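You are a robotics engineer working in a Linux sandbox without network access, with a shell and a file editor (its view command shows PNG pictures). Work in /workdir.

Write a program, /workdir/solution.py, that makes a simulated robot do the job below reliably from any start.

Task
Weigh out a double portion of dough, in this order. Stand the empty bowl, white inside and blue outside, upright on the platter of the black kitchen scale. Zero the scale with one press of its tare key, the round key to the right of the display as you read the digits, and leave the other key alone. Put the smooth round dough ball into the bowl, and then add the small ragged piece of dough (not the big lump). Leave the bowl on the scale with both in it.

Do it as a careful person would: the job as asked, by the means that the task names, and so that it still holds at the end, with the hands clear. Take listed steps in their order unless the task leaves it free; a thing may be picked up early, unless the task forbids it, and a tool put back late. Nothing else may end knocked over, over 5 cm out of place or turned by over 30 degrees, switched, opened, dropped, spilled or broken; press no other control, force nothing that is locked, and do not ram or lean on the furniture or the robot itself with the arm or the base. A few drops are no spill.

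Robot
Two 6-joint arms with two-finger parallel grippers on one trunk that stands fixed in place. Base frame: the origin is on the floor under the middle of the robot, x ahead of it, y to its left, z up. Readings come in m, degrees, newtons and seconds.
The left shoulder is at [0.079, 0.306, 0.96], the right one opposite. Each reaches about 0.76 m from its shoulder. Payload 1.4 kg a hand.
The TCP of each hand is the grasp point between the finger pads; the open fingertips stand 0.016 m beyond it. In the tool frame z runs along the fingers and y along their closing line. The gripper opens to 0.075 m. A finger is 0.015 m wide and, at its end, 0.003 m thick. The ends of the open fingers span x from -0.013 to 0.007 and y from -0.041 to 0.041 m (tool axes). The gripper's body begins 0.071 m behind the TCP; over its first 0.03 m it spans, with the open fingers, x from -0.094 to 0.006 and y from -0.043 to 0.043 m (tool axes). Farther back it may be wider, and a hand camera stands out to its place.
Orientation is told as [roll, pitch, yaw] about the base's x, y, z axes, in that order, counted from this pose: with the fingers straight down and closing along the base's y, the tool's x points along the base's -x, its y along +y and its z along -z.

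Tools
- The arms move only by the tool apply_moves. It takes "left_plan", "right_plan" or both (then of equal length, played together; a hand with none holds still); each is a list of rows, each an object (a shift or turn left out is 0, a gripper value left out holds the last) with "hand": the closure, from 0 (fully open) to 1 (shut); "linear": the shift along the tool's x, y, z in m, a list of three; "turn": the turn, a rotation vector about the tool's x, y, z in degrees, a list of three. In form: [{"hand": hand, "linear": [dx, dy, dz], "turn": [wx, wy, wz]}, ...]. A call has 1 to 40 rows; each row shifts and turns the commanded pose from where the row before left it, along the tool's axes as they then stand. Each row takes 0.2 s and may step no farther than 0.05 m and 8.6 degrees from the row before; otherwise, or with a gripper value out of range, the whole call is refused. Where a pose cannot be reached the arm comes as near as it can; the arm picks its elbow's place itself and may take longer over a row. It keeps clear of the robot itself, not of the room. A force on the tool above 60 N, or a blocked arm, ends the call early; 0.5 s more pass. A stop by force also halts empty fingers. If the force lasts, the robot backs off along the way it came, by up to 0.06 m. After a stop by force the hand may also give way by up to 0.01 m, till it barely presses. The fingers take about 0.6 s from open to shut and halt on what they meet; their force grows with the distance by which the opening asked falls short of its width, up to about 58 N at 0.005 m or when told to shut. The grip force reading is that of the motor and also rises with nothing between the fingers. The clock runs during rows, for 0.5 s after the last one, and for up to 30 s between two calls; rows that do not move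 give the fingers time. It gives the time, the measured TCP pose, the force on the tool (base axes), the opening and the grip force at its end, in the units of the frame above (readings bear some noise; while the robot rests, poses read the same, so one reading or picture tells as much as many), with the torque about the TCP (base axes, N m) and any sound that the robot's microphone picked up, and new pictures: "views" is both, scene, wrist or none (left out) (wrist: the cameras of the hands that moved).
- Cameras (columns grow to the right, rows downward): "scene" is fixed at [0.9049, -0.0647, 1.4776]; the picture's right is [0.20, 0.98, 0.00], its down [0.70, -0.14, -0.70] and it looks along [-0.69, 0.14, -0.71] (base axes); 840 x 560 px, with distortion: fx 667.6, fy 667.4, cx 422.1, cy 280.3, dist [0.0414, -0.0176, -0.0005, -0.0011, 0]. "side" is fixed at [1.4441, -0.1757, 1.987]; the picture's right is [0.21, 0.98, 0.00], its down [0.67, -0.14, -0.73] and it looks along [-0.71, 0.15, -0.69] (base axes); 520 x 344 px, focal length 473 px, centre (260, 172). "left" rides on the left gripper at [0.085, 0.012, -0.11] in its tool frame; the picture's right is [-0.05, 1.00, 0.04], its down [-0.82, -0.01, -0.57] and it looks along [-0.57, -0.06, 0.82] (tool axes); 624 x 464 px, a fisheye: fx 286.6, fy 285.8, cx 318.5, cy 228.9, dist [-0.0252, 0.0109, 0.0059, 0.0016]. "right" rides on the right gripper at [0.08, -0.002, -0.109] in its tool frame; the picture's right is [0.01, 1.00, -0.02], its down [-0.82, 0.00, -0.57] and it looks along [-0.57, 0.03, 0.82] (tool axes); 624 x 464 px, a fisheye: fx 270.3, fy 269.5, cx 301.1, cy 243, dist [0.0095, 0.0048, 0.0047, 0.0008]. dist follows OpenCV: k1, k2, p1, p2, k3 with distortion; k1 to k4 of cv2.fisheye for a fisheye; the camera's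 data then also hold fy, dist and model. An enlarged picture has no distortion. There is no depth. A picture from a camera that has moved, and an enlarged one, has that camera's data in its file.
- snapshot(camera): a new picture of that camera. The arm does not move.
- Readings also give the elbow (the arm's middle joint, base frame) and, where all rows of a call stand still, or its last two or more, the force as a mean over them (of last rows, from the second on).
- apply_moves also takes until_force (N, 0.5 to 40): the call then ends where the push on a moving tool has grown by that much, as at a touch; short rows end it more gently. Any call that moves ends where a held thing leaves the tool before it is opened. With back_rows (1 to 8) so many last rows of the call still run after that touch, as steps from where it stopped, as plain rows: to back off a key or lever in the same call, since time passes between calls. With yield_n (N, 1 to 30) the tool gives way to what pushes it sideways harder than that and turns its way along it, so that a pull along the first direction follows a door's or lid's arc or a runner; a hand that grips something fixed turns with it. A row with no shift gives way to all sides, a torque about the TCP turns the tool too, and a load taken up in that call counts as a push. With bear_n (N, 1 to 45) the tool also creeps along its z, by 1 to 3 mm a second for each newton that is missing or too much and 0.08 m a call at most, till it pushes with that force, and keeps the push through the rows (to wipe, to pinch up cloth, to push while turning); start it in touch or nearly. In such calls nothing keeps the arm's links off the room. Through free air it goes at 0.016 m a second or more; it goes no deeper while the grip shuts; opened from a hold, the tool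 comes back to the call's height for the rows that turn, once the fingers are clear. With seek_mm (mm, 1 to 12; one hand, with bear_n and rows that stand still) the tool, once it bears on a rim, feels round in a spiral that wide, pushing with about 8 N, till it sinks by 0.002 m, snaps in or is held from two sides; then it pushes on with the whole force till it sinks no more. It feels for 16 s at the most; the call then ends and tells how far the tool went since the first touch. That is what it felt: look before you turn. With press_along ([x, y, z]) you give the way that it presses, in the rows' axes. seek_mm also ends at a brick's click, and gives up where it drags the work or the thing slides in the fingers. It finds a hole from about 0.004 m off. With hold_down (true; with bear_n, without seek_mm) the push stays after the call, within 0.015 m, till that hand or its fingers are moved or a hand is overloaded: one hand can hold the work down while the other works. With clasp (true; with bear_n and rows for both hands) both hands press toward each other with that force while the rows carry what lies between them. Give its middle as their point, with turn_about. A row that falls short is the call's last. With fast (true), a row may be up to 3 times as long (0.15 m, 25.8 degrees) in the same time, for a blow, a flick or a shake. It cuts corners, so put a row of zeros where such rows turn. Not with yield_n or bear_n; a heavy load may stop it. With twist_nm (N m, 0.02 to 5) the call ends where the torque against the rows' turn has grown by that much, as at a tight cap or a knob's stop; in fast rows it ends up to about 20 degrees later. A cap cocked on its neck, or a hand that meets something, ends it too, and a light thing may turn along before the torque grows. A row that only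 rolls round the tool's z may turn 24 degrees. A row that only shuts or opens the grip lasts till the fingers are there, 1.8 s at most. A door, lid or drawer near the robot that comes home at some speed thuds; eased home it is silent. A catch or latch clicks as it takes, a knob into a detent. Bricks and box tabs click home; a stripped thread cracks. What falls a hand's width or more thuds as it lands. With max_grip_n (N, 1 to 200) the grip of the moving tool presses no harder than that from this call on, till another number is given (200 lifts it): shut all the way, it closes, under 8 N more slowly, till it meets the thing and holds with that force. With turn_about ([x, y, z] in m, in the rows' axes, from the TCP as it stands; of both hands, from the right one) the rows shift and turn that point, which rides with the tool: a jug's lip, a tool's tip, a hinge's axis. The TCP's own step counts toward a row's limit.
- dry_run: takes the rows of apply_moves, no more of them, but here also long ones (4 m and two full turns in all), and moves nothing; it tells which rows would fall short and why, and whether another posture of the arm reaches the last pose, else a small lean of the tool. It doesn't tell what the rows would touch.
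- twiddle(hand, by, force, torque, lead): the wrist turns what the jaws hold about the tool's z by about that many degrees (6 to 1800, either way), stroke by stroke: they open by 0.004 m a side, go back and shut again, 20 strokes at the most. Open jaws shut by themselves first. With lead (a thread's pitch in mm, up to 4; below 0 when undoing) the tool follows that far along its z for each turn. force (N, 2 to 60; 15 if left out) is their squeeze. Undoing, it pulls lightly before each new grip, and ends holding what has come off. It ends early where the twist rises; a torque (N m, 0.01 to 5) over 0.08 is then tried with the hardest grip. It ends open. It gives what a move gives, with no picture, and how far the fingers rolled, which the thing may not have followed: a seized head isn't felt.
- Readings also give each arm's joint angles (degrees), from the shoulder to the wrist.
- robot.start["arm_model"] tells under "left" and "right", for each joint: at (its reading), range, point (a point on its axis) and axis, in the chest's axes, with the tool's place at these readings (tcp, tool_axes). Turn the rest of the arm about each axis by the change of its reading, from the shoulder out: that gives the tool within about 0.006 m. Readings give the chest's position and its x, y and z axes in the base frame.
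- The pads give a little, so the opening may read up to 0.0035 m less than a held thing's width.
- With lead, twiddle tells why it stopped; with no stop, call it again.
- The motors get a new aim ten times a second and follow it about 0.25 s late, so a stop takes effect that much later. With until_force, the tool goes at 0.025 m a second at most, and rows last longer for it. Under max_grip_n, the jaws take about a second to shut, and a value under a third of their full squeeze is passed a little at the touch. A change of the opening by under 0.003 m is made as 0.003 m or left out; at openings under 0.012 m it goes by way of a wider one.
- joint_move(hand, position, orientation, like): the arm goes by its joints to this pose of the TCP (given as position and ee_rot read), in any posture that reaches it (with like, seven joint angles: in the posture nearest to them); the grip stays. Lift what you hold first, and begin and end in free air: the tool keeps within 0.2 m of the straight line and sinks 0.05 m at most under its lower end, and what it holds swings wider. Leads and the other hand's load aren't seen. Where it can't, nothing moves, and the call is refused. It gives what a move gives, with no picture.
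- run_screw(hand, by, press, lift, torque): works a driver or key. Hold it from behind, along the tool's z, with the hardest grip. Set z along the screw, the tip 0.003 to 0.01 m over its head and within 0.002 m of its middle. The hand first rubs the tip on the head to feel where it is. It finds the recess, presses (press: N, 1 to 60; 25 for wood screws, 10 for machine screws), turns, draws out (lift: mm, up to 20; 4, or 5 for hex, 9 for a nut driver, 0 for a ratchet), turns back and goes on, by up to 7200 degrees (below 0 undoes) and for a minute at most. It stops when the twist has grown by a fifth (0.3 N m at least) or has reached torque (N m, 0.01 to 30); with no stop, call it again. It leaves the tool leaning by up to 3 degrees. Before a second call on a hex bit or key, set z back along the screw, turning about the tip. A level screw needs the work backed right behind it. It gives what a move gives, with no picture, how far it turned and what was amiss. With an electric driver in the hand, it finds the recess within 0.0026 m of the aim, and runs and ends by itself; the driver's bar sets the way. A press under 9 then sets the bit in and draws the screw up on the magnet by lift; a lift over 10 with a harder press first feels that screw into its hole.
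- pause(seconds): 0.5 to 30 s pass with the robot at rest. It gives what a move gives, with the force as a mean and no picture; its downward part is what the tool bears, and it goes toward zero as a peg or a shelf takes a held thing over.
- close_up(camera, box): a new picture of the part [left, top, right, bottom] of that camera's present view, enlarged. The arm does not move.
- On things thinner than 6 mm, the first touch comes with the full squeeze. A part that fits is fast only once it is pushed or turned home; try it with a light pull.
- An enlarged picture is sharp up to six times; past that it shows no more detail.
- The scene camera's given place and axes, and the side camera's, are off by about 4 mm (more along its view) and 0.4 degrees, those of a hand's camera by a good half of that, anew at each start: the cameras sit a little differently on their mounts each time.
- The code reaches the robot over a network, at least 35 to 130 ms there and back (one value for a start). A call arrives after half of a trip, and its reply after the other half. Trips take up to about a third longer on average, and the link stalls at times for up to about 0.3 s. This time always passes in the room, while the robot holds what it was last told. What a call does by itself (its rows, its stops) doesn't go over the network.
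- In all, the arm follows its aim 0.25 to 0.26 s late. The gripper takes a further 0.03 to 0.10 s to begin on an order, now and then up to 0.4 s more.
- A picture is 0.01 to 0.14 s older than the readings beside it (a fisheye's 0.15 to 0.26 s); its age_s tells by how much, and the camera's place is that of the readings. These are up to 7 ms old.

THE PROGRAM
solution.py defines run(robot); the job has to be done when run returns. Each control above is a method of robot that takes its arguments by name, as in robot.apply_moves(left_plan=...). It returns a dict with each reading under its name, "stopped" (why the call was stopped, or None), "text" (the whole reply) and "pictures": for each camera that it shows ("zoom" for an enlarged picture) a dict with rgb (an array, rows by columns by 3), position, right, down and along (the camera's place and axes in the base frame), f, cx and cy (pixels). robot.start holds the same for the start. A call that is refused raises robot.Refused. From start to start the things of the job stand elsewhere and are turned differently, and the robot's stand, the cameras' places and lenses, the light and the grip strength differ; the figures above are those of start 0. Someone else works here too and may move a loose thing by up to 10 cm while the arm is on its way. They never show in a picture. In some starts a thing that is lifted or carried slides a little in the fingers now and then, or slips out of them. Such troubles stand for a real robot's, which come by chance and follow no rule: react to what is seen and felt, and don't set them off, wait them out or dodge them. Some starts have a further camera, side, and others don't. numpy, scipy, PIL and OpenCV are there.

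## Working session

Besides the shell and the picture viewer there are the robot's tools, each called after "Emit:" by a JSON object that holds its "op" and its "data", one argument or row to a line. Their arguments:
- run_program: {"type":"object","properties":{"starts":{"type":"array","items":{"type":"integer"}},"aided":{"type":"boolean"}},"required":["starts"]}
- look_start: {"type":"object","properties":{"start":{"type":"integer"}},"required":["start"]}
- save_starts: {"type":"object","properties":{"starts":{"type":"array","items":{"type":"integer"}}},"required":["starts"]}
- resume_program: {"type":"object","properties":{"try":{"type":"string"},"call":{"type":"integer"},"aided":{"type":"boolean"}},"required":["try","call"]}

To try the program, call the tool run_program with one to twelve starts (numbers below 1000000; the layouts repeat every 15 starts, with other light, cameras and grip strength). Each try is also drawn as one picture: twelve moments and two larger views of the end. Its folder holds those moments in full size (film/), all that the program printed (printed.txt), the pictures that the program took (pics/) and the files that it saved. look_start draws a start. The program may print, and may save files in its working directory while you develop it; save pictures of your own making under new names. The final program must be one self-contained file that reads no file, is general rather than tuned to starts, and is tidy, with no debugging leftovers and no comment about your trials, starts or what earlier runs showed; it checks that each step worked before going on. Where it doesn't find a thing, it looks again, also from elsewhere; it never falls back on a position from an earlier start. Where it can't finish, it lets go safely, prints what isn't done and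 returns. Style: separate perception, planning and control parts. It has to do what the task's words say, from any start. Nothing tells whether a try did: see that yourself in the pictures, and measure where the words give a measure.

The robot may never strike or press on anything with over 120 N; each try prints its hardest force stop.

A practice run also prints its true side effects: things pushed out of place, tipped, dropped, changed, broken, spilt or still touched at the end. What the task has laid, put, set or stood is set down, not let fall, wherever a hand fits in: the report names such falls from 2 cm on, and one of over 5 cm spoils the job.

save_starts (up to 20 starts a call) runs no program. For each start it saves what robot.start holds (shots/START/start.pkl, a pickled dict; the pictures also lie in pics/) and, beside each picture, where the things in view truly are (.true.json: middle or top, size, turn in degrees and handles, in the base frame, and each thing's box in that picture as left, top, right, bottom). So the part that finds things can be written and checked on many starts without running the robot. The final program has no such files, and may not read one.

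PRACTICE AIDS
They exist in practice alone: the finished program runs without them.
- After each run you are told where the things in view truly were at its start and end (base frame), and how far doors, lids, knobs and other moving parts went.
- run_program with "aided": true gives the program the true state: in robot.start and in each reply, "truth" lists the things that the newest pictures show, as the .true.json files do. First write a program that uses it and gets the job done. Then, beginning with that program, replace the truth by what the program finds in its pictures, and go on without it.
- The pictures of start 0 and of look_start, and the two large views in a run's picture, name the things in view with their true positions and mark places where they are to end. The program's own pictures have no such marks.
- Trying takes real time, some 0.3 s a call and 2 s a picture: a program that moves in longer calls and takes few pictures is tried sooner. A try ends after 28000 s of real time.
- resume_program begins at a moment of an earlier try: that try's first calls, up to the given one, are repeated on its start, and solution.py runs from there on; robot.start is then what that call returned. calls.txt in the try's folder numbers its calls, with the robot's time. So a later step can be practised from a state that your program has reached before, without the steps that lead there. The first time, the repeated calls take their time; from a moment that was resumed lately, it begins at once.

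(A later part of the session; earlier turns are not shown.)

```bash
cd /workdir/dev; cat parts/30* parts/35*
```

```text
@dataclass
class Bowl:
    rim: np.ndarray  # the middle of the rim
    axis: np.ndarray
    radius: float
    score: float = 0.0

    @property
    def foot(self):
        return self.rim - BOWL_HEIGHT * self.axis


@dataclass
class Scale:
    display: np.ndarray  # the middle of the display, at the keys' height
    angle: float  # the heading in which the digits are read, from left to right
    score: float = 0.0
    keys_seen: tuple = (False, False)  # whether the other key and the tare key were plainly seen

    def point(self, right, back, up=0.0):
        return self.display + rot(2, self.angle) @ [right, back, up]

    @property
    def tare_key(self):
        return self.point(KEY_SIDE, 0)

    @property
    def platter(self):
        return self.point(0, DISPLAY_TO_PLATTER, PLATTER_HEIGHT - KEY_HEIGHT)

    @property
    def shape(self):
        return np.array([self.point(*corner, up) for corner in scale_outline()[0] for up in (0.0, -0.015)])


@dataclass
class Dough:
    kind: str  # "ball" or "piece"
    middle: np.ndarray
    angle: float  # the heading of its length
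    length: float
    width: float
    score: float = 0.0

    @property
    def foot(self):
        return self.middle - (BALL_RADIUS if self.kind == "ball" else PIECE_HEIGHT / 2) * UP

    @property
    def grip_point(self):
        return self.foot + BALL_RADIUS * UP

    def extent(self, way):
        """How wide it is along a direction."""
        along = way @ heading(self.angle)
        return np.sqrt(self.width ** 2 + (self.length ** 2 - self.width ** 2) * along ** 2)


def edge_field(level, seen, sigma, floor):
    """Gradient directions, near unit length where the gradient is well above floor."""
    gy, gx = np.gradient(blur(level, sigma))
    scale = cv2.erode(seen.astype(np.uint8), disc(2)) / (np.hypot(gx, gy) + floor)
    return np.dstack([gx * scale, gy * scale]).astype(np.float32)


def ring_score(field, radius):
    """For each pixel, how much of a circle round it is the edge of something brighter inside (at most 1)."""
    t = np.arange(-int(radius) - 2, int(radius) + 3)
    x, y = np.meshgrid(t, t)
    r = np.hypot(x, y) + 1e-9
    band = np.maximum(0, 1 - np.abs(r - radius))
    return -sum(cv2.filter2D(field[..., k], -1, (band * c / r / band.sum()).astype(np.float32),
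                             borderType=cv2.BORDER_CONSTANT) for k, c in enumerate((x, y)))


def peaks(score, apart, floor, most):
    """Row and column of the highest local maxima."""
    score = score.astype(np.float32)
    found = np.argwhere((score >= cv2.dilate(score, np.ones((2 * apart + 1,) * 2))) & (score > floor))
    return sorted(map(tuple, found), key=lambda at: -score[at])[:most]


def circle_points(middle, axis, radius, count):
    """Points of a circle, and their outward directions."""
    u = unit(np.cross([0, 1, 0], axis))
    a = np.arange(count)[:, None] * 2 * np.pi / count
    outward = np.cos(a) * u + np.sin(a) * np.cross(axis, u)
    return middle + radius * outward, outward


def whiteness(rgb):
    return np.log(rgb.min(-1) + 20)


def fit_rim(view, bowl, held=False):
    """Fits the rim's circle to the edge of the white inside: a standing bowl's place and size, a held one's pose."""
    def model(x):
        if held:
            return Bowl(bowl.rim + x[:3], unit(bowl.axis + np.r_[x[3:], 0] / bowl.radius), bowl.radius)
        return Bowl(bowl.rim + np.r_[x[:2], 0], UP, bowl.radius + x[2])

    def misses(x, rays):
        b = model(x)
        hits = view.p + rays * ((b.rim - view.p) @ b.axis / (rays @ b.axis))[:, None]
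        return norm(hits - b.rim) - b.radius

    x = np.zeros(5 if held else 3)
    for reach in (0.016, 0.008, 0.004) if held else (0.008, 0.004):
        b = model(x)
        ring, outward = circle_points(b.rim, b.axis, b.radius, 120)
        strip = ring[:, None] + np.arange(-reach - 0.002, reach + 0.0021, 0.0005)[:, None] * outward[:, None]
        rgb, seen = view.sample(strip)
        fall = -np.gradient(blur(np.exp(whiteness(rgb)), 1.0), axis=1)[:, 4:-4]
        rows = np.flatnonzero(seen.all(1) & (fall.max(1) > 1.5))
        if len(rows) < 25:
            return None
        rays = unit(strip[rows, fall[rows].argmax(1) + 4] - view.p)
        x = least_squares(lambda x: np.r_[misses(x, rays), 0.1 * x], x, loss="cauchy", f_scale=0.0007,
                          x_scale=0.001).x
    b = model(x)
    b.score = (np.abs(misses(x, rays)) < 0.0015).sum() / max(seen.all(1).sum(), 60)
    return b


def fit_held_rim(view, bowl, pinch):
    """The pose of a held bowl, which may have slid and drooped about the pinch."""
    fits = []
    for droop, slide in itertools.product(np.radians([0, 12, 24, 36, 48]), (0.0, 0.01)):
        sway = turn(droop * unit(np.cross(UP, bowl.rim - pinch)))
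        guess = Bowl(pinch + sway @ (bowl.rim - pinch) - slide * UP, sway @ bowl.axis, bowl.radius)
        for _ in range(2):
            guess = fit_rim(view, guess, held=True) or guess
        fits.append(guess)
    return max(fits, key=lambda fit: fit.score - 2 * norm(fit.rim - bowl.rim))


def blueness(view, bowl):
    """How much bluer than the inside the bowl's outside is on the side toward the camera."""
    toward = np.arctan2(*(view.p - bowl.rim)[1::-1])
    outward = heading(toward + np.linspace(-1.2, 1.2, 25))[:, None]
    depth = np.linspace(0.001, 0.02, 12)[:, None]
    wall, seen = view.sample(bowl.rim + outward * (bowl.radius + 0.001 - 0.2 * depth) - depth * UP)
    inside = view.sample(bowl.rim - outward * 3 * depth)[0]
    tint = [np.log((rgb[..., 2] + 8) / (rgb[..., 0] + 8)) for rgb in (wall, inside)]
    return np.median(tint[0].max(1)[seen.any(1)]) - np.median(tint[1]) if seen.any() else 0.0


def find_bowl(view, stand_z, near, reach):
    """The upright bowl whose foot is at the height stand_z, within reach of near."""
    step = 0.003
    grid = level_grid([*near[:2], stand_z + BOWL_HEIGHT], reach + 0.09, step)
    rgb, seen = view.sample(grid)
    field = edge_field(whiteness(rgb), seen, 1.0, 0.04)
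    score = np.max([ring_score(field, size * BOWL_RADIUS / step) for size in (0.95, 1.0, 1.05)], 0)
    score[norm((grid - near)[..., :2]) > reach] = 0
    for at in peaks(score, 8, 0.2, 4):
        bowl = fit_rim(view, Bowl(grid[at], UP, BOWL_RADIUS))
        if bowl and bowl.score > 0.6 and abs(bowl.radius / BOWL_RADIUS - 1) < 0.1:
            from_above = unit(view.p - bowl.rim)[2] > 0.85 or norm((view.p - bowl.rim)[:2]) < 0.15
            if from_above or blueness(view, bowl) > 0.15:
                return bowl
    return None


def scale_outline():
    """Points of the scale's rounded outline, measured from its display, and their outward directions."""
    a = np.arange(56) * 2 * np.pi / 56
    c = np.stack([np.cos(a), np.sin(a)], -1)
    c /= (c ** 4).sum(-1, keepdims=True) ** 0.25
    return c * SCALE_HALF + [0, DISPLAY_TO_MIDDLE], unit(c ** 3 / SCALE_HALF)


def find_scale(view, table_z, near, reach):
    """The scale whose display is within reach of near: lit digits between two keys, at one end of a dark body."""
    step = 0.002
    grid = level_grid([*near[:2], table_z + KEY_HEIGHT], reach + 0.22, step)
    rgb, seen = view.sample(grid)
    if not seen.any():
        return None
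    level = np.log(rgb.mean(-1) + 15)
    strokes = blur(cv2.morphologyEx(level, cv2.MORPH_TOPHAT, disc(3)) * seen, 3.5)
    strokes[norm((grid - near)[..., :2]) > reach] = 0
    keys = cv2.dilate(ring_score(edge_field(level, seen, 0.8, 0.08), KEY_RADIUS / step), np.ones((3, 3)))
    field = edge_field(level, seen, 2.0, 0.04)
    pale = blur(seen & (level > np.percentile(level[seen], 70) - 0.35), 2.0)
    outline, outward = scale_outline()
    body = np.concatenate([outline[::4] - depth * outward[::4] for depth in (0.015, 0.045)])
    angles = np.radians(np.arange(0, 360, 3))
    turns = rot(2, angles)[:, :2, :2].transpose(0, 2, 1)
    nudges = np.array(list(itertools.product(range(-4, 5), repeat=2)))
    best = None
    for peak in peaks(strokes, 8, 0.1, 10):
        cells = np.array(peak) + nudges

        def values(image, offsets):
            at = cells[:, None, None] + np.rint(offsets @ turns / step).astype(int)[..., ::-1]
            return image[at[..., 0], at[..., 1]]

        score = ((values(field, outline) * (outward @ turns)).sum(-1).mean(-1)
                 + values(keys, np.array([[-KEY_SIDE, 0], [KEY_SIDE, 0]])).mean(-1)
                 + np.minimum(values(strokes, np.zeros((1, 2)))[..., 0], 0.5) - values(pale, body).mean(-1))
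        i, k = np.unravel_index(score.argmax(), score.shape)
        if score[i, k] > (best.score if best else 0.75):
            best = Scale(grid[tuple(cells[i])], angles[k], score[i, k])
    if not best:
        return None
    scale = fit_keys(view, best)
    support = outline_support(view, scale)
    return scale if (support > 0.68 and all(scale.keys_seen)) or (support > 0.9 and scale.score > 1.5) else None


def confirm_scale(view, known):
    """The scale, if it still stands where it was."""
    scale = fit_keys(view, known)
    return scale if outline_support(view, scale) > (0.88, 0.7, 0.4)[sum(scale.keys_seen)] else None


def outline_support(view, scale):
    """The share of the scale's visible outline that has the dark body inside it and the table outside."""
    outline, outward = scale_outline()
    points = np.pad(outline + np.array([-0.007, 0.009, 0.009])[:, None, None] * outward, ((0, 0), (0, 0), (0, 1)))
    points[2, :, 2] = -KEY_HEIGHT
    rgb, seen = view.sample(scale.display + points @ rot(2, scale.angle).T)
    inner, *outer = (np.log(rgb + 10) @ [2, 0, -1])[:, seen.all(0)]
    return (np.max(outer, 0) > inner + 0.25).sum() / max(len(inner), 10)


def fit_keys(view, scale):
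    """Sets the scale's place by the round edges of its two keys."""
    step = 0.0004
    found, scores = [], []
    for side in (-KEY_SIDE, KEY_SIDE):
        grid = level_grid(scale.point(side, 0), 0.02, step)
        rgb, seen = view.sample(grid)
        field = edge_field(np.log(rgb.mean(-1) + 60), seen, 1.5, 0.008)
        score = np.max([ring_score(field, size * KEY_RADIUS / step) for size in (0.9, 1.0, 1.1)], 0)
        score[norm(grid - scale.point(side, 0)) > 0.008] = 0
        scores.append(score.max())
        found.append(grid.reshape(-1, 3)[score.argmax()])
    plain = [score > 0.55 for score in scores]
    if all(plain) and abs(norm(found[1] - found[0]) - 2 * KEY_SIDE) > 0.006:
        plain[np.argmin(scores)] = False
    angle, display = scale.angle, scale.display
    if all(plain):
        angle = np.arctan2(*(found[1] - found[0])[1::-1])
    if plain[1]:
        display = found[1] - KEY_SIDE * heading(angle)
    elif plain[0]:
        display = found[0] + KEY_SIDE * heading(angle)
    return Scale(display, angle, scale.score, tuple(plain))


def yellowness(rgb):
    return np.log(rgb + 8) @ np.float32([0.5, 0.5, -1])


def painted_over(view, scale):
    """The view with the scale in the colour of the table round it, so that dough on it or against it stands free."""
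    off_body = view.without(scale.shape).free
    if (view.free == off_body).all():
        return view
    wood = blur(view.rgb * off_body[..., None], 20) / (blur(off_body, 20)[..., None] + 1e-12)
    grey = yellowness(np.median(view.rgb[view.free > off_body], 0))
    dough = (view.rgb[..., 0] > 0.65 * wood[..., 0]) & (yellowness(blur(view.rgb, 1.5)) > grey + 0.11)
    dough = cv2.morphologyEx(dough.astype(np.uint8), cv2.MORPH_OPEN, disc(4))
    view = copy.copy(view)
    view.rgb = np.where((off_body | dough)[..., None], view.rgb, wood)
    return view


def resting_place(view, scale, dough):
    """The middle of a portion that was taken to lie on the table, raised if it lies on the scale instead."""
    halfway = view.at_height(dough.middle, dough.middle[2] + KEY_HEIGHT / 2)
    local = ((halfway - scale.display) @ rot(2, scale.angle))[:2]
    on_scale = cv2.pointPolygonTest(scale_outline()[0].astype(np.float32), local.tolist(), True) > -0.004
    return view.at_height(dough.middle, dough.middle[2] + on_scale * KEY_HEIGHT)


def facing_grid(view, middle, half, step):
    """A square of points round middle, at right angles to the line of sight."""
    along = unit(middle - view.p)
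    right = unit(np.cross(view.R[:, 1], along))
    return middle + level_grid([0, 0, 0], half, step) @ np.array([right, np.cross(along, right), along])


def trace_outline(inside, edges, middle):
    """The closed line round middle that takes in the inside (0 to 1) and keeps to edges; and how well it does."""
    radii, count = np.arange(8, 72), 64
    ways = heading(np.arange(count) * 2 * np.pi / count)[:, :2]
    inside, edges = (cv2.remap(image, (middle + radii[:, None] * ways[:, None]).astype(np.float32), None,
                               cv2.INTER_LINEAR, borderMode=cv2.BORDER_REPLICATE) for image in (inside, edges))
    edges = np.abs((edges * ways[:, None]).sum(-1))
    gain = 0.5 * np.cumsum(inside - 0.5, axis=1) + edges
    bend = 0.05 * (radii[:, None] - radii) ** 2
    total, back = np.zeros(len(radii)), []
    for k in range(3 * count):
        back.append((total - bend).argmax(1))
        total = (total - bend).max(1) + gain[k % count]
    path = [total.argmax()]
    for links in back[:0:-1]:
        path.append(links[path[-1]])
    path = path[::-1][count:2 * count]
    return middle + radii[path, None] * ways, edges[np.arange(count), path].mean()


def outline_moments(outline):
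    """The middle and the covariance of the area within an outline."""
    origin = outline.mean(0)
    m = cv2.moments((outline - origin).astype(np.float32))
    return (origin + np.array([m["m10"], m["m01"]]) / m["m00"],
            np.array([[m["mu20"], m["mu11"]], [m["mu11"], m["mu02"]]]) / m["m00"])


def dough_cues(rgb):
    """Brightness and tint (green against red), each in units of how much the table's wood varies.

    Dough is brighter than wood in the same light; its tint is mostly higher even in shade."""
    colour = np.log(rgb + 20)
    return np.stack([colour[..., 1] / 0.08, (colour[..., 1] - colour[..., 0]) / 0.01], -1)


def dough_spots(view, table_z, near, reach):
    """Places where something of a portion's size stands out from all round it."""
    grid = level_grid([*near[:2], table_z + 0.011], reach, 0.005)
    view = copy.copy(view)
    view.rgb = blur(view.rgb, 1.8)
    rgb, seen = view.sample(grid)
    along = unit(grid - view.p)
    right = unit(np.cross(view.R[:, 1], along))
    down = np.cross(along, right)
    ring, counts = map(np.array, zip(*(view.sample(grid + 0.03 * (np.cos(a) * right + np.sin(a) * down))
                                       for a in np.radians(range(0, 360, 30)))))
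    rises = (dough_cues(rgb) - dough_cues(ring)) * counts[..., None]
    mean, square = ((rises ** k).sum(0) / (counts.sum(0)[..., None] + 0.01) for k in (1, 2))
    score = (np.maximum(mean, 0) / np.sqrt(np.abs(square - mean ** 2) + 1)).sum(-1)
    score *= seen & (counts.sum(0) > 3) & (norm((grid - near)[..., :2]) < reach) & (grid[..., 0] > 0)
    if view.fisheye:
        score *= (along[..., 2] < -0.4) & (norm(grid - view.p) < 0.45)
    return [grid[at] for at in peaks(blur(score, 1.0), 5, 0.6, 7)]


def is_wood(view, spot, ground):
    """Whether a colour has the hue of the table round this spot."""
    rgb, seen = view.sample(level_grid(spot, 0.18, 0.006))
    rgb = rgb[seen]
    wood = np.median(rgb[rgb[:, 1] >= 0.6 * np.percentile(rgb[:, 1], 80)], 0)
    return np.abs(np.diff(np.log((ground + 20) / (wood + 20)))).max() < 0.1


def examine_dough(view, spot, table_z):
    """The smooth ball or the ragged piece, if one of them lies at this spot."""
    step = 0.0005
    grid = facing_grid(view, spot, 0.044, step)
    rgb, seen = view.sample(grid)
    out = norm(grid - spot)
    around, core = seen & (np.abs(out - 0.033) < 0.005), seen & (out < 0.008)
    if around.sum() < 2000 or core.sum() < 300 or not is_wood(view, spot, np.median(rgb[around], 0)):
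        return None
    level = np.log(rgb[..., 1] + 20)
    creases = cv2.morphologyEx(blur(level, 1.2), cv2.MORPH_BLACKHAT, disc(6))
    cues = dough_cues(rgb)
    cues = blur((cues - np.median(cues[around], 0)) * seen[..., None], 2.5)
    rise = np.maximum(np.median(cues[core], 0), 0.1)
    weights = rise ** 2 / (cues[around].var(0) + cues[core].var(0) + 1)
    inside = np.clip(cues / rise, -0.2, 1.2) @ (weights / weights.sum())
    edges = edge_field(level, seen, 1.5, 0.012)
    middle = np.full(2, len(grid) // 2, float)
    for _ in range(2):
        outline, sharpness = trace_outline(inside, edges, middle)
        middle, spread = outline_moments(outline)
    mask = cv2.fillPoly(np.zeros(level.shape, np.uint8), [outline.astype(np.int32)], 1)
    size, thickness = np.sqrt(mask.sum() / np.pi) * step, 4 * np.sqrt(np.linalg.eigvalsh(spread)[0]) * step

    radii = BALL_RADIUS * np.linspace(0.88, 1.2, 9)
    field = edge_field(level + 0.03 * cues[..., 1], seen, 1.5, 0.012)
    rings = np.array([ring_score(field, radius / step) for radius in radii]) * (out < 0.012)
    k, i, j = np.unravel_index(rings.argmax(), rings.shape)
    out = norm(grid - grid[i, j]) / radii[k]
    roundness = rings.max() / max(seen[np.abs(out - 1) < 0.15].mean(), 0.75)
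    if roundness > (0.68 if size < 0.0165 else 0.8) and creases[out < 0.7].mean() < 0.004:
        return Dough("ball", view.at_height(grid[i, j], table_z + BALL_RADIUS), 0.0, 2 * radii[k], 2 * radii[k],
                     1 + roundness)

    inner, beside = cv2.erode(mask, disc(6)) > 0, cv2.dilate(mask, disc(18)) > cv2.dilate(mask, disc(6))
    score = sharpness - (inside[beside] > 0.5).mean()
    if not (0.0105 < size < 0.022 and score > 0.59 and seen[beside].mean() > 0.65 and weights.sum() > 4
            and np.median(level[beside]) > np.log(np.percentile(view.rgb[::8, ::8, 1], 80) + 20) - 0.85):
        return None
    ragged = creases[inner].mean() > 0.005 and size > (0.0135 if view.fisheye else 0.012)
    if not ragged and (size > 0.016 or thickness < 0.0135):
        return None
    edge = grid[0, 0] + outline @ np.array([grid[0, 1] - grid[0, 0], grid[1, 0] - grid[0, 0]])
    height = table_z + (PIECE_HEIGHT / 2 if ragged else BALL_RADIUS)
    middle, spread = outline_moments(view.at_height(edge, height)[:, :2])
    smear = (spot - view.p)[:2] / (spot - view.p)[2] * PIECE_HEIGHT / 4
    variances, axes = np.linalg.eigh(spread - np.outer(smear, smear))
    width, length = np.clip(4 * np.sqrt(np.abs(variances)), 0.02, 0.055)
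    return Dough("piece" if ragged else "ball", np.r_[middle, height], np.arctan2(*axes[::-1, 1]), length, width, score)


def find_portions(view, table_z, near, reach):
    """The portions of dough within reach of near, the plainest first. A truly round ball scores over 1."""
    spots = [np.r_[near[:2], table_z + 0.011], *dough_spots(view, table_z, near, reach)]
    return sorted(filter(None, (examine_dough(view, spot, table_z) for spot in spots)), key=lambda d: -d.score)


def read_display(view, scale):
    """The lit strokes as an upright picture with values from 0 to 1, or None where they aren't plainly seen."""
    right, back = np.meshgrid(np.arange(-0.033, 0.033, DISPLAY_STEP), np.arange(0.011, -0.011, -DISPLAY_STEP))
    rgb, seen = view.sample(scale.display + np.stack([right, back, np.zeros_like(right)], -1) @ rot(2, scale.angle).T)
    strokes = cv2.morphologyEx(blur(rgb.mean(-1), 0.8), cv2.MORPH_TOPHAT, disc(8))
    lit = np.percentile(strokes, 98)
    return np.minimum(strokes / lit, 1) if seen.mean() > 0.95 and lit > 25 else None


def shows_one_digit(reading):
    columns = np.sort(reading[5:-5], 0)[-5]
    return np.ptp(np.flatnonzero(columns > 0.55 * columns.max())) * DISPLAY_STEP < 0.037


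def tens_change(first, second):
    """How much two readings differ where a number of two digits has its first (0 to 1)."""
    first, second = blur(first, 1.5), blur(second, 1.5)[8:-8, 8:-8]
    column, row = cv2.minMaxLoc(cv2.matchTemplate(first, second, cv2.TM_SQDIFF))[2]
    first = first[row:row + second.shape[0], column:column + second.shape[1]]
    left, right = np.rint(second.shape[1] / 2 + np.array(TENS_SPAN) / DISPLAY_STEP).astype(int)
    return blur(np.abs(first - second), 1.5)[:, left:right].max()


def sharp_patches(level, seen, slope):
    """Where the level stands out in patches of about a portion's size whose edges are at least this steep."""
    steep = np.hypot(*np.gradient(level)) > slope
    level = np.where(seen, np.maximum(level, np.percentile(level[seen], 35)), np.float32(9))
    high = seen & (cv2.morphologyEx(level, cv2.MORPH_TOPHAT, disc(19)) > 0.035)
    high = cv2.morphologyEx(high.astype(np.uint8), cv2.MORPH_OPEN, disc(2))
    edges = high > cv2.erode(high, disc(2))
    count, patches = cv2.connectedComponents(high)
    return np.isin(patches, [k for k in range(1, count)
                             if (patches == k).sum() > 100 and steep[edges & (patches == k)].mean() > 0.4])


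def bowl_contents(view, bowl):
    """How many portions lie in the bowl, and where: they are yellower than its inside, or burnt out to white."""
    middle = bowl.foot + (BOWL_FLOOR + BALL_RADIUS) * UP
    grid = view.at_height(facing_grid(view, middle, 0.06, 0.001), middle[2])
    rgb, seen = view.sample(grid)
    seen &= (norm(view.at_height(grid, bowl.rim[2]) - bowl.rim) < bowl.radius - 0.007) & (norm(grid - middle) < 0.055)
    yellow = yellowness(blur(rgb, 1.5))
    dough = seen.any() and sharp_patches(yellow, seen, 0.007) | sharp_patches(-yellow, seen, 0.018)
    if not dough.any():
        return 0, middle
    span = cv2.contourArea(cv2.convexHull(np.argwhere(dough).astype(np.int32)))  # square mm
    return 2 if span > 1150 and dough.sum() > 750 else 1, np.median(grid[dough], 0)
```

```bash
cd /workdir/dev; cat parts/40* parts/50*
```

```text
# ---------------------------------------------------------------- the arms' model

class Kinematics:
    """One arm as its motors read it: a turning shoulder, three parallel joints, a wrist pitch and a roll."""

    SHOULDER, UPPER, FORE, LAST, BEND = 0.02, 0.264, 0.25224, 0.074, np.radians(13.76)
    WRIST_TO_TCP = np.array([0.044, 0.0, 0.1663])

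    def __init__(self, side):
        self.base = np.array([0.06, 0.3 * side, 0.9601])
        self.low = np.radians([-148, -88, 25, -88, -88, -118])
        self.high = np.radians([148, 118, 175, 88, 88, 118])

    def forward(self, q):
        upper = q[..., 1]
        fore, last = upper + q[..., 2] - self.BEND, upper + q[..., 2] + q[..., 3]
        out = self.SHOULDER + self.UPPER * np.sin(upper) + self.FORE * np.sin(fore) + self.LAST * np.sin(last)
        up = self.UPPER * np.cos(upper) + self.FORE * np.cos(fore) + self.LAST * np.cos(last)
        R = rot(2, q[..., 0]) @ rot(1, last) @ rot(0, q[..., 4]) @ rot(2, q[..., 5])
        return self.base + out[..., None] * heading(q[..., 0]) + up[..., None] * UP + R @ self.WRIST_TO_TCP, R

    def inverse(self, p, R):
        """The joint angles for a pose; one out of reach gives angles beyond the limits."""
        wrist = p - R @ self.WRIST_TO_TCP - self.base
        pan = np.arctan2(wrist[..., 1], wrist[..., 0])
        M = rot(2, -pan) @ R
        last = np.arctan2(M[..., 0, 2], M[..., 2, 2]) % (2 * np.pi)
        out = norm(wrist[..., :2]) - self.SHOULDER - self.LAST * np.sin(last)
        up = wrist[..., 2] - self.LAST * np.cos(last)
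        fold = np.arccos(np.clip((out ** 2 + up ** 2 - self.UPPER ** 2 - self.FORE ** 2)
                                 / (2 * self.UPPER * self.FORE), -1, 1))
        upper = np.arctan2(out, up) - np.arctan2(self.FORE * np.sin(fold), self.UPPER + self.FORE * np.cos(fold))
        elbow = fold + self.BEND
        return np.stack([pan, upper, elbow, last - upper - elbow, -np.arcsin(np.clip(M[..., 1, 2], -1, 1)),
                         np.arctan2(M[..., 1, 0], M[..., 1, 1])], -1)

    def margin(self, q):
        return np.minimum(q - self.low, self.high - q).min(-1)


class ArmModel:
    """Where the hand truly is at given readings: offsets of the joints and of the base, fitted to its sightings."""

    SPREAD = np.array([0.01] + [0.05] * 5 + [0.005] * 3 + [0.005] * 3)
    PLAY = np.array([0.002] * 3 + [0.007] * 3)

    def __init__(self, side):
        self.kinematics = Kinematics(side)
        self.offsets = np.zeros(12)
        self.sightings = []

    def pose(self, q, offsets=None):
        offsets = self.offsets if offsets is None else offsets
        p, R = self.kinematics.forward(q + offsets[:6])
        base, lean = self.kinematics.base, turn(offsets[9:])
        return (p - base) @ lean.T + base + offsets[6:9], lean @ R

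    def joints(self, p, R):
        base, lean = self.kinematics.base, turn(self.offsets[9:])
        return self.kinematics.inverse((p - base - self.offsets[6:9]) @ lean + base, lean.T @ R) - self.offsets[:6]

    def margin(self, q):
        return np.minimum(self.kinematics.margin(q), self.kinematics.margin(q + self.offsets[:6]))

    def learn(self, q, p, R, covariance):
        """Takes in that the hand was seen at p, R. The newest sighting counts most, as the joints have play."""
        self.sightings.append((q, p, R, covariance))
        qs, ps, Rs, covariances = map(np.array, zip(*self.sightings[-12:]))
        age = np.arange(len(qs))[::-1, None, None]
        weights = np.linalg.inv(np.linalg.cholesky(covariances + (0.03 + age) * np.diag(self.PLAY ** 2)))

        def misses(offsets):
            p, R = self.pose(qs, offsets)
            miss = np.c_[p - ps, turn_of(R @ Rs.transpose(0, 2, 1))]
            return np.r_[(weights @ miss[..., None]).ravel(), offsets / self.SPREAD]

        self.offsets = least_squares(misses, self.offsets, x_scale=self.SPREAD).x


# ---------------------------------------------------------------- planning

class Trouble(Exception):
    """A step that didn't work out."""


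class NoRoom(Trouble):
    """A pose that the hand can't get to."""


class NotFound(Trouble):
    """A thing that no camera sees from anywhere."""


class Slipped(Trouble):
    """A held thing was felt to move in the fingers or to leave them."""


@dataclass
class Room:
    """What is known of the things on the table."""
    table_z: float
    scale: Scale = None
    bowl: Bowl = None
    ball: Dough = None
    piece: Dough = None

    def distances(self, points):
        """The distances from points to each thing that is known."""
        found = []
        if self.scale:
            found.append(scale_distance(points, self.scale))
            found.append(norm(points - self.scale.point(-KEY_SIDE, 0)) - KEY_RADIUS - 0.004)
        if self.bowl:
            out, up = norm((points - self.bowl.rim)[..., :2]), points[..., 2] - self.bowl.rim[2]
            found.append(np.where(up > 0, np.hypot(out - self.bowl.radius + 0.001, up),
                                  np.abs(np.hypot(out, up - 0.01) - self.bowl.radius)) - 0.003)
        for dough in filter(None, (self.ball, self.piece)):
            local = (points - dough.middle) @ rot(2, dough.angle)
            half = np.array([dough.length / 2, dough.width / 2, norm(dough.middle - dough.foot) + 0.001])
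            found.append(norm(local) * (1 - 1 / (norm(local / half) + 1e-9)))
        return found


def surroundings(middle, radius):
    return circle_points(middle, UP, radius, 4)[0]


def search_spots(near):
    """A grid of places over the space that the hands reach, the nearest first."""
    grid = np.stack(combinations([0.12, 0.3, 0.48], np.linspace(-0.5, 0.5, 6)), -1)
    return grid[np.argsort(norm(grid - near))]


def beam_distance(points):
    return box_distance(np.maximum(BEAM_LOW - points, points - BEAM_HIGH))


def scale_distance(points, scale):
    local = (points - scale.point(0, DISPLAY_TO_MIDDLE)) @ rot(2, scale.angle)
    aside = box_distance(np.abs(local[..., :2]) - SCALE_HALF + 0.035) - 0.035
    return box_distance(np.stack([aside, local[..., 2]], -1))


def post_distance(points, foot, radius):
    """The distance to an upright post that rises from foot."""
    return box_distance(np.stack([norm((points - foot)[..., :2]) - radius, foot[2] - points[..., 2]], -1))


def hand_shape(gap, camera):
    """The hand as spheres in the tool frame: rows of x, y, z and radius."""
    rails = np.concatenate([line((x, -0.035, -0.079), (x, 0.035, -0.079), 0.009) for x in (-0.002, -0.086)])
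    housing = camera.p - 0.011 * camera.R[:, 2]
    cube = housing + np.array(list(itertools.product((-0.008, 0, 0.008), repeat=3))) @ camera.R.T
    parts = [(finger_points(gap, 0.01), 0.0), (rails, 0.008), (cube, 0.005),
             (line(housing, (-0.015, 0, housing[2]), 0.008), 0.006),
             (line((-0.044, 0, -0.1), (-0.044, 0, -0.19), 0.025), 0.031)]
    return np.concatenate([np.c_[points, np.full(len(points), radius)] for points, radius in parts])


def bowl_shape(bowl):
    """A bowl as spheres: rows of x, y, z and radius."""
    rings = [circle_points(bowl.rim - depth * bowl.axis, bowl.axis, size * bowl.radius, count)[0]
             for depth, size, count in ((0.0, 1.0, 28), (0.035, 0.82, 20), (BOWL_HEIGHT, 0.45, 10))]
    return np.pad(np.concatenate(rings), ((0, 0), (0, 1)))


def dough_shape(dough):
    """A portion of dough as spheres: rows of x, y, z and radius."""
    end = heading(dough.angle) * (dough.length - dough.width) / 1.5
    return np.c_[dough.middle + [-end, 0 * end, end], np.full(3, PIECE_HEIGHT / 2)]


def depth_in_pads(points):
    """How far points of the tool frame lie within the outline of the fingertips' pads."""
    return -box_distance(points[..., ::2] - [0.007, TIP_Z])


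def hand_turn(yaw, tilt, roll=0.0):
    """Orientations from degrees; a positive tilt swings the fingertips toward the hand's camera."""
    return rot(2, np.radians(yaw)) @ rot(1, np.radians(tilt)) @ rot(0, np.radians(roll)) @ FINGERS_DOWN


class Planner:
    """Poses and paths, as joint angles, for one hand with a given opening and load."""

    def __init__(self, model, camera, room, other_hand, gap, load=None):
        self.model, self.camera, self.room, self.other_hand, self.gap = model, camera, room, other_hand, gap
        self.shape = hand_shape(gap, camera)
        self.body = np.flatnonzero(self.shape[:, 2] < -0.04)
        self.guarded = self.shape[:, 3] + np.where(self.shape[:, 0] < 0.02, GUARD_MARGIN, GUARD_MARGIN / 3)
        self.laden = load is not None
        if self.laden:
            self.shape = np.r_[self.shape, load]

    def clearances(self, q):
        """How much room is left, in m: to the table, the robot, each thing and the joints' limits."""
        def placed(pose, count=None):
            return pose[0][..., None, :] + self.shape[:count, :3] @ np.swapaxes(pose[1], -1, -2)

        kinematics = self.model.kinematics
        p, R = self.model.pose(q)
        side_motor = p - R @ kinematics.WRIST_TO_TCP + R @ rot(2, -q[..., 5]) @ [-0.06, 0, 0]
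        points = np.concatenate([placed((p, R)), side_motor[..., None, :]], -2)
        radii = np.r_[self.shape[:, 3], 0.042]
        on_robot = points - self.model.offsets[6:9]
        posts = np.min([post_distance(on_robot, np.array(foot), radius)
                        for foot, radius in (*ROBOT_POSTS, (self.other_hand, 0.1))], 0)
        height = points[..., 2] - self.room.table_z
        as_read = beam_distance(placed(kinematics.forward(q), len(self.guarded))) - self.guarded
        found = [(d - radii).min(-1) for d in (height, beam_distance(on_robot), posts, *self.room.distances(points))]
        if self.room.scale:  # the fingers' heels are placed less surely than their tips
            to_scale = scale_distance(points[..., self.body, :], self.room.scale) - radii[self.body]
            found.append(to_scale.min(-1) - 0.006)
        found += [2 * as_read.min(-1), (height - radii)[..., self.body].min(-1), 0.15 * self.model.margin(q) - 0.004]
        return np.stack(found, -1)

    def strain(self, q, touch=1):
        """A cost that grows as room runs out, with a step where none is left."""
        room = self.clearances(q)
        return (np.exp(-np.maximum(room, 0) / 0.009) + (room < 0) * (touch - 400 * room)).sum(-1)

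    def best(self, poses, low, high, near, what, touch=1):
        """The easiest posture of a family of poses, favouring those like near.

        poses maps arrays of parameters, each between low and high, to places, orientations and costs."""
        random = np.random.default_rng(0)
        span = np.subtract(high, low)
        tried = low + span * random.random((6000, len(span)))
        for spread in (0.1, 0.08, 0.06, 0.04, 0.03, 0.02, 0.015, 0.008, 0.0):
            p, R, cost = poses(*tried.T)
            q = self.model.joints(p, R)
            margin = self.model.margin(q)
            cost = (cost + 0.02 * (q[:, 4:] ** 2).sum(-1) + 0.1 * norm(q - near)
                    + 2 * np.maximum(0.25 - margin, 0) + 60 * np.maximum(-margin, 0))
            likely = np.argsort(cost)[:1600]
            cost = cost[likely] + np.concatenate([self.strain(part, touch) for part in np.array_split(q[likely], 8)])
            fittest = likely[np.argsort(cost)[:12]]
            varied = tried[fittest].repeat(16, 0) + spread * span * random.normal(size=(12 * 16, len(span)))
            tried = np.r_[tried[fittest], np.clip(varied, low, high)]
        if self.clearances(q[fittest[0]]).min() >= 0 and cost.min() < 20:
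            return q[fittest[0]]
        if touch == 1:  # a less easy posture may still fit
            return self.best(poses, low, high, near, what, touch=10)
        raise NoRoom(f"there is no room for the hand to {what}")

    def hidden(self, p, R, targets):
        """The share of these points that the camera doesn't have in plain view, for each pose."""
        way = np.reshape(targets, (-1, 3)) - p[:, None]
        uv = self.camera.project(way @ R)
        framed = (np.abs(uv - self.camera.size / 2) < self.camera.size / 2 - 30).all(-1)
        column, row = np.moveaxis(np.where(framed[..., None], uv, 0).astype(int), -1, 0)
        eye = p + R @ self.camera.p
        sight = np.linspace(way + p[:, None], eye[:, None], 24)[2:]
        hiding = [beam_distance(sight) - 0.006] + Room(0.0, bowl=self.room.bowl).distances(sight)
        return 1 - (framed & (self.camera.free[row, column] > 0) & (np.min(hiding, (0, 1)) > 0.004)).mean(-1)

    def shifted(self, q, length, rises=(0, 15, 30, 45, 60, 75, 87)):
        """Postures with the hand shifted this far from q, in all directions that rise by so many degrees."""
        p, R = self.model.pose(q)
        yaw, rise = combinations(np.radians(range(0, 360, 30)), np.radians(rises))
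        return self.model.joints(p + length * (heading(yaw) * np.cos(rise)[:, None] + np.sin(rise)[:, None] * UP), R)

    def roomiest(self, q, ends):
        """Of postures near q, the one with the most room on the way there; of equals, the higher one."""
        ways = unit(self.model.pose(ends)[0] - self.model.pose(q)[0])
        cost = np.mean([self.strain(on_way) for on_way in np.linspace(q, ends, 4)[1:]], 0)
        return ends[np.argmin(cost - 0.15 * ways[:, 2] - 0.02 * ways[:, 0] + 0.1 * norm(ends - q))]

    def step_out(self, q, length):
        """The posture with the hand shifted this far from q, toward open space."""
        return self.roomiest(q, self.shifted(q, length))

    def clear(self, start, end):
        """Whether the straight way between two postures keeps its distance, the more so away from its ends."""
        length = norm(self.model.pose(end)[0] - self.model.pose(start)[0]) + 0.1 * np.abs(end - start)[3:].max()
        along = np.linspace(0, 1, int(length / 0.012) + 3)[:, None]
        room = self.clearances(start + along * (end - start))
        wanted = np.minimum(room[0] + 0.25 * length * along, room[-1] + 0.25 * length * (1 - along))
        wanted[:, -1] = room[:, -1]
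        return bool((room > np.minimum(wanted, 0.028) - np.clip(0.2 * wanted, 0.002, 0.004)).all())

    def route(self, start, end):
        """Postures that lead from start to end; both ends work toward open space till they can be joined."""
        head, tail = [start], [end]
        pairs = [(0, 0)]
        wrist_turns = 0.1 * np.r_[np.eye(7, 6)[3:], -np.eye(6)[3:]]
        for _ in range(24):
            for i, j in pairs:
                if self.clear(head[i], tail[j]):
                    return head[1:i + 1] + tail[j::-1]
            tips = np.array([head[-1], tail[-1]])
            cramped = np.exp(-self.clearances(tips) / 0.015).sum(-1) - 4 * self.model.pose(tips)[0][:, 2]
            side = head if cramped[0] - 0.05 * len(head) > cramped[1] - 0.05 * len(tail) else tail
            ends = self.shifted(side[-1], 0.03)
            if len(side) > 1:
                ends = (ends[:, None] + wrist_turns).reshape(-1, 6)
                new = norm(ends[:, None] - side).min(1) >= 0.9 * norm(ends - side[-1])
                ends = ends[new] if new.any() else ends
            side.append(self.roomiest(side[-1], ends))
            pairs = ([(len(head) - 1, j) for j in range(len(tail))] if side is head
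                     else [(i, len(tail) - 1) for i in range(len(head))])
        raise Trouble("there is no clear way for the hand")

    def lookout(self, targets, near, distance, tried=()):
        """A posture in open space from which the camera sees the targets, away from the postures tried."""
        shunned = [p + R @ self.camera.p for p, R in map(self.model.pose, tried)]

        def poses(bearing, rise, far, yaw, tilt):
            R = hand_turn(yaw, tilt)
            ways = heading(bearing) * np.cos(rise)[:, None] + np.sin(rise)[:, None] * UP
            eye = np.reshape(targets, (-1, 3)).mean(0) + distance * far[:, None] * ways
            p = eye - R @ self.camera.p
            return p, R, (0.5 * np.cos(rise) ** 2 + 0.3 * np.abs(far - 1) + 12 * self.hidden(p, R, targets)
                          + 30 * np.maximum(self.room.table_z + 0.09 - p[:, 2], 0)
                          + sum(2 * np.exp(-(norm(eye - other) / 0.09) ** 2) for other in shunned))

        return self.best(poses, [-np.pi, 0.4, 0.85, -180, -15], [np.pi, 1.55, 1.5, 180, 70], near, "look")

    def rim_pinch(self, bowl, near):
        """The posture with the bowl's wall between the fingers."""
        lean = turn_between(UP, bowl.axis)

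        def poses(bearing, way_round, tilt):
            R = (lean @ rot(2, bearing) @ rot(1, PINCH_LEAN) @ rot(2, np.copysign(np.pi / 2, way_round))
                 @ rot(1, tilt) @ FINGERS_DOWN)
            wall = heading(bearing) * (bowl.radius - 0.002 - PINCH_DEPTH * np.tan(PINCH_LEAN)) - PINCH_DEPTH * UP
            return bowl.rim + wall @ lean.T - R @ [-0.005, 0, 0], R, 0.5 * tilt ** 2

        toward_arm = np.arctan2(*(self.model.kinematics.base - bowl.rim)[1::-1])
        return self.best(poses, [toward_arm - 2, -1, -0.4], [toward_arm + 2, 1, 0.4], near, "take the bowl")

    def bowl_set_down(self, held, foot, near):
        """The posture in which the held bowl (given in the tool frame) stands upright with its foot there."""
        now = self.model.pose(near)[1]
        upright = turn_between(now @ held.axis, UP) @ now

        def poses(yaw):
            R = rot(2, yaw) @ upright
            return foot - R @ held.foot, R, 0.0

        return self.best(poses, [-np.pi], [np.pi], near, "set the bowl down")

    def key_press(self, above_key, near):
        """The posture with the shut fingers' lowest edge at this point."""
        def poses(yaw, tilt, roll):
            R = hand_turn(yaw, tilt, roll)
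            edge = 0.001 - 0.004 * np.clip(tilt / 15, -1, 1)
            p = above_key - edge[:, None] * R[..., 0] - TIP_Z * R[..., 2]
            return p, R, 1.5 * (1 + R[:, 2, 2]) + self.hidden(p + 0.02 * UP, R, surroundings(above_key, 0.02))

        return self.best(poses, [-180, -20, -30], [180, 42, 30], near, "press the key")

    def dough_grasp(self, dough, near):
        """The posture with the dough between the fingertips: across its width and well in, as far as there is room."""
        def poses(yaw, tilt, roll, x, z):
            R = hand_turn(yaw, tilt, roll)
            grip = np.stack([x, 0 * x, z], -1)
            extent, depth = dough.extent(R[..., 1]), depth_in_pads(grip)
            cost = (40 * (extent - dough.width) + 30 * (extent > self.gap - 0.01) + 0.3 * (1 + R[:, 2, 2])
                    + 3 * R[:, 2, 1] ** 2 + 170 * np.hypot(x, z - DOUGH_GRIP_Z) + 400 * np.maximum(0.004 - depth, 0))
            return dough.grip_point - (R @ grip[..., None])[..., 0], R, cost

        return self.best(poses, [-180, -20, -25, -0.004, DOUGH_GRIP_Z], [180, 46, 25, 0.01, TIP_Z + 0.003], near,
                         f"take the dough {dough.kind}")

    def dough_set_down(self, held, floor, near):
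        """The posture with the held point (tool frame) as low as it gets in the bowl, beside the floor's middle."""
        def poses(yaw, tilt, bearing, aside, above):
            R = hand_turn(yaw, tilt)
            place = floor + above[:, None] * UP + aside[:, None] * heading(bearing)
            return place - R @ held, R, 5 * aside + 200 * above

        return self.best(poses, [-180, -25, -np.pi, 0.01, 0.004], [180, 15, np.pi, 0.035, 0.025], near,
                         "set the dough down")
```

```bash
cd /workdir/dev; cat parts/60*
```

```text
# ---------------------------------------------------------------- control

@dataclass
class Load:
    """What a hand holds."""
    shape: np.ndarray  # spheres in the tool frame
    weight: float
    taken_at: np.ndarray  # the posture in which it was taken


class Arm:
    """Moves one soft arm and keeps track of where its hand truly is."""

    FRICTION = np.radians([0.2, 0.75, 0.35, 0.25, 0.35, 0.45])  # how far each joint trails its aim
    STIFFNESS = np.array([70, 70, 70, 15, 14, 8])  # N m for each radian
    TOLERANCE = np.radians([0.15, 0.15, 0.15, 0.25, 0.25, 0.6])

    def __init__(self, robot, name):
        self.robot, self.name = robot, name
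        side = 1 if name == "left" else -1
        self.model = ArmModel(side)
        self.read(robot.start)
        self.home = np.radians([15 * side, 7, 98, 73, 0, 15 * side])  # high, and out of the other arm's way
        self.aim, self.aim_known = self.q, False
        self.lead = np.array([-self.FRICTION, self.FRICTION])  # learnt for either way of turning
        self.mount, self.mount_score = np.zeros(3), 0.35
        self.camera = self.in_tool_frame(robot.start["pictures"][name])
        self.load = None

    def read(self, reply):
        self.reply = reply
        self.as_read = (np.array(reply[f"{self.name}_position"], float),
                        Rotation.from_euler("xyz", reply[f"{self.name}_ee_rot"], degrees=True).as_matrix()
                        @ FINGERS_DOWN)
        self.q = self.model.kinematics.inverse(*self.as_read)
        self.gap, self.grip = reply[f"{self.name}_finger_gap"], reply[f"{self.name}_grip_force"]

    def send(self, rows, **options):
        self.read(self.robot.apply_moves(**{f"{self.name}_plan": rows}, **options))
        if self.reply["stopped"]:
            self.aim = self.q
        if self.reply["stopped"] or "out of reach" in self.reply["text"]:
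            self.aim_known = False

    @property
    def pose(self):
        return self.model.pose(self.q)

    def in_tool_frame(self, picture):
        view, (p, R) = View(picture), self.as_read
        view.p, view.R = (view.p - p) @ R, R.T @ view.R
        if self.mount_score < 0.55 and self.gap > 0.035:
            mount, score = fit_mount(view, self.gap)
            if score > self.mount_score:
                self.mount, self.mount_score = mount, score
        view.p = view.p + self.mount
        return without_gripper(view, self.gap)

    def look(self, table, survey=False):
        """A new view of the hand's camera, at its true place; and whether the table's grain confirmed that place."""
        self.send([{}], views="wrist")
        self.camera = self.in_tool_frame(self.reply["pictures"][self.name])
        p, R = self.pose
        expected = copy.copy(self.camera)
        expected.p, expected.R, expected.pivot = p + R @ self.camera.p, R @ self.camera.R, p
        for span in np.radians([2.5, 8] if self.model.sightings else [8]):
            view = copy.copy(expected)
            area, covariance = table.register(view, span, survey)
            true_R = view.R @ self.camera.R.T
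            true_p = view.p - true_R @ self.camera.p
            if area > 0.22 * span and norm(true_p - p) < 0.012 + 0.15 * span:
                to_tcp = np.eye(6)
                to_tcp[:3, 3:] = np.cross(np.eye(3), true_p - view.p).T
                self.model.learn(self.q, true_p, true_R, to_tcp @ covariance @ to_tcp.T)
                return view, True
        return expected, False

    def relax(self):
        """Sets the arm's aim to where it stands."""
        stand = self.q
        with contextlib.suppress(self.robot.Refused):
            self.read(self.robot.joint_move(hand=self.name, position=self.reply[f"{self.name}_position"],
                                            orientation=self.reply[f"{self.name}_ee_rot"],
                                            like=self.reply[f"{self.name}_joint angles"]))
            self.aim, self.aim_known = stand, True

    def rows_through(self, aims):
        p, R = self.model.kinematics.forward(np.asarray(aims))
        shifts = (np.diff(p, axis=0)[:, None] @ R[:-1])[:, 0]
        turns = np.degrees(turn_of(R[:-1].transpose(0, 2, 1) @ R[1:]))
        return [{"linear": s.tolist(), "turn": t.tolist()} for s, t in zip(shifts, turns)]

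    def allowed(self, aims):
        """The aims up to the first that the robot's guard bars. A hand that is too near already steps out at once."""
        text = self.robot.dry_run(**{f"{self.name}_plan": self.rows_through([self.aim, *aims])})["text"]
        short = re.search(r"short: rows? (\d+)", text)
        if not short or int(short[1]) > 1:
            return aims[:int(short[1]) - 1] if short else aims
        if len(aims) > 1 and self.within_pace([self.aim, aims[1]], 0.025):
            return self.allowed(aims[1:])
        return []

    def within_pace(self, aims, pace):
        return all(norm(row["linear"]) <= pace and norm(row["turn"]) <= 220 * pace for row in self.rows_through(aims))

    def play(self, corners, paces):
        """Leads the aim through these postures at so many m a row, as far as the robot's own guard lets it go."""
        aims = [self.aim]
        for corner, pace in zip(corners, paces):
            count = 1
            while not self.within_pace(np.linspace(aims[-1], corner, count + 1), pace):
                count += 1
            aims += list(np.linspace(aims[-1], corner, count + 1)[1:])
        heavy = self.load and self.load.weight > 0
        most = 3 if heavy else 40  # in short calls, a load that slides is noticed at once
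        for first in range(1, len(aims), most):
            wanted, gap = aims[first:first + most], self.gap
            allowed = [self.aim, *self.allowed(wanted)]
            self.aim = allowed[-1]
            self.send(self.rows_through(allowed) if len(allowed) > 1 else [{}])
            stopped = self.reply["stopped"]
            if stopped:
                raise (Slipped if "held thing" in stopped else Trouble)(stopped)
            if heavy and abs(self.gap - gap) > 0.0015:
                raise Slipped("the load slid in the fingers")
            if allowed[-1] is not wanted[-1]:
                break

    def sag(self, q):
        """How far the load pulls each joint from its aim."""
        if not self.load:
            return np.zeros(6)
        p, R = self.model.kinematics.forward(q + 1e-4 * np.eye(7, 6))
        heights = (p + R @ self.load.shape[:, :3].mean(0))[:, 2]
        return -self.load.weight * (heights[:6] - heights[6]) / 1e-4 / self.STIFFNESS

    def leading(self, start, end, aim):
        """The aims that just overcome friction and sag at the start and at the end of a move."""
        moving = np.abs(end - start) > self.TOLERANCE
        leads = self.lead - self.sag(end)
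        lead = np.where(end > start, leads[1], leads[0])
        resting = np.clip(aim, *(end + leads))
        return [np.where(moving, start + lead, resting), np.where(moving, end + lead, resting)]

    def follow(self, path, paces):
        if not self.aim_known:
            self.relax()
        corners, aims = [self.q, *path], [self.aim]
        for start, end in zip(corners, path):
            aims += self.leading(start, end, aims[-1])
        self.play(aims[1:], [pace for pair in zip([0.012] * len(path), paces) for pace in pair])
        if norm(self.model.pose(path[-1])[0] - self.pose[0]) > 0.03:
            self.play([self.q - self.sag(self.q)], [0.012])
            raise Trouble(f"the {self.name} arm was held up on its way")
        lag = np.clip(self.aim + self.sag(self.q) - self.q, -3 * self.FRICTION, 3 * self.FRICTION)
        for k, way in enumerate((-1, 1)):
            moved = way * (corners[-1] - corners[-2]) > self.TOLERANCE
            band = np.clip(way * (lag - self.lead[1 - k]), self.FRICTION, 2.5 * self.FRICTION)
            self.lead[k, moved], self.lead[1 - k, moved] = lag[moved], (lag - way * band)[moved]

    def settle(self, q, within):
        """Works off what friction and sag leave of the way to q."""
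        for _ in range(3):
            if norm(self.model.pose(q)[0] - self.pose[0]) > within:
                self.follow([q], [0.01])

    def travel(self, planner, q, within=0.005):
        path = planner.route(self.q, q)
        lengths = norm(np.diff(self.model.pose(np.array([self.q, *path]))[0], axis=0))
        self.follow(path, np.clip(lengths / 4, 0.008, 0.02 if planner.laden else 0.03))
        self.settle(q, within)

    def shift(self, by):
        p, R = self.pose
        q = self.model.joints(p + by, R)
        self.follow([q], [0.008])
        self.settle(q, 0.006)

    def sink(self, depth, step):
        """Lowers the aim step by step; yields how far it lies below the hand once that has come to a stand."""
        start, (p, R) = self.q, self.pose
        way = self.model.joints(p - 0.01 * UP, R) - start
        aim = self.leading(start, start + way, self.aim)[0]
        for sunk in np.arange(step, depth, step):
            before = self.pose[0][2]
            self.play([aim + way * sunk / 0.01], [0.005])
            now = self.pose[0][2]
            yield now - (p[2] - sunk) if before - now < 0.4 * step else 0.0

    def set_gap(self, gap, force=200):
        self.send([{"hand": float(np.clip(1 - gap / FULL_GAP, 0, 1))}], max_grip_n=force)
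        if force < 200:
            self.send([{}, {}])

    def let_go(self):
        """Takes the push off the load, then opens the fingers."""
        self.load = None
        with contextlib.suppress(Slipped):
            self.play([self.q], [0.004])
        self.set_gap(RELEASE_GAP)

    def mean_grip(self):
        forces = []
        for _ in range(4):
            self.send([{}])
            forces.append(self.grip)
        return np.mean(forces)

    def feels_dough(self):
        """Whether the fingers bear on something, if need be after closing a little farther."""
        if self.mean_grip() < DOUGH_GRIP_N and self.gap > 0.0125:
            self.set_gap(self.gap - 0.0031)
        return self.mean_grip() > DOUGH_GRIP_N / 2

    def squeeze(self, gap):
        """Closes on dough in small steps, past this opening and on till it bears up; gives whether it does."""
        self.set_gap(gap + 0.011)
        force = 0.0
        for _ in range(14):
            self.set_gap(self.gap - 0.0031)
            if self.gap < gap:
                self.set_gap(self.gap)  # dough doesn't spring back, so the fingers must not give up any overshoot
                force = self.mean_grip()
                if force > DOUGH_GRIP_N or self.gap < 0.0125:
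                    break
        return force > DOUGH_GRIP_N / 2
```

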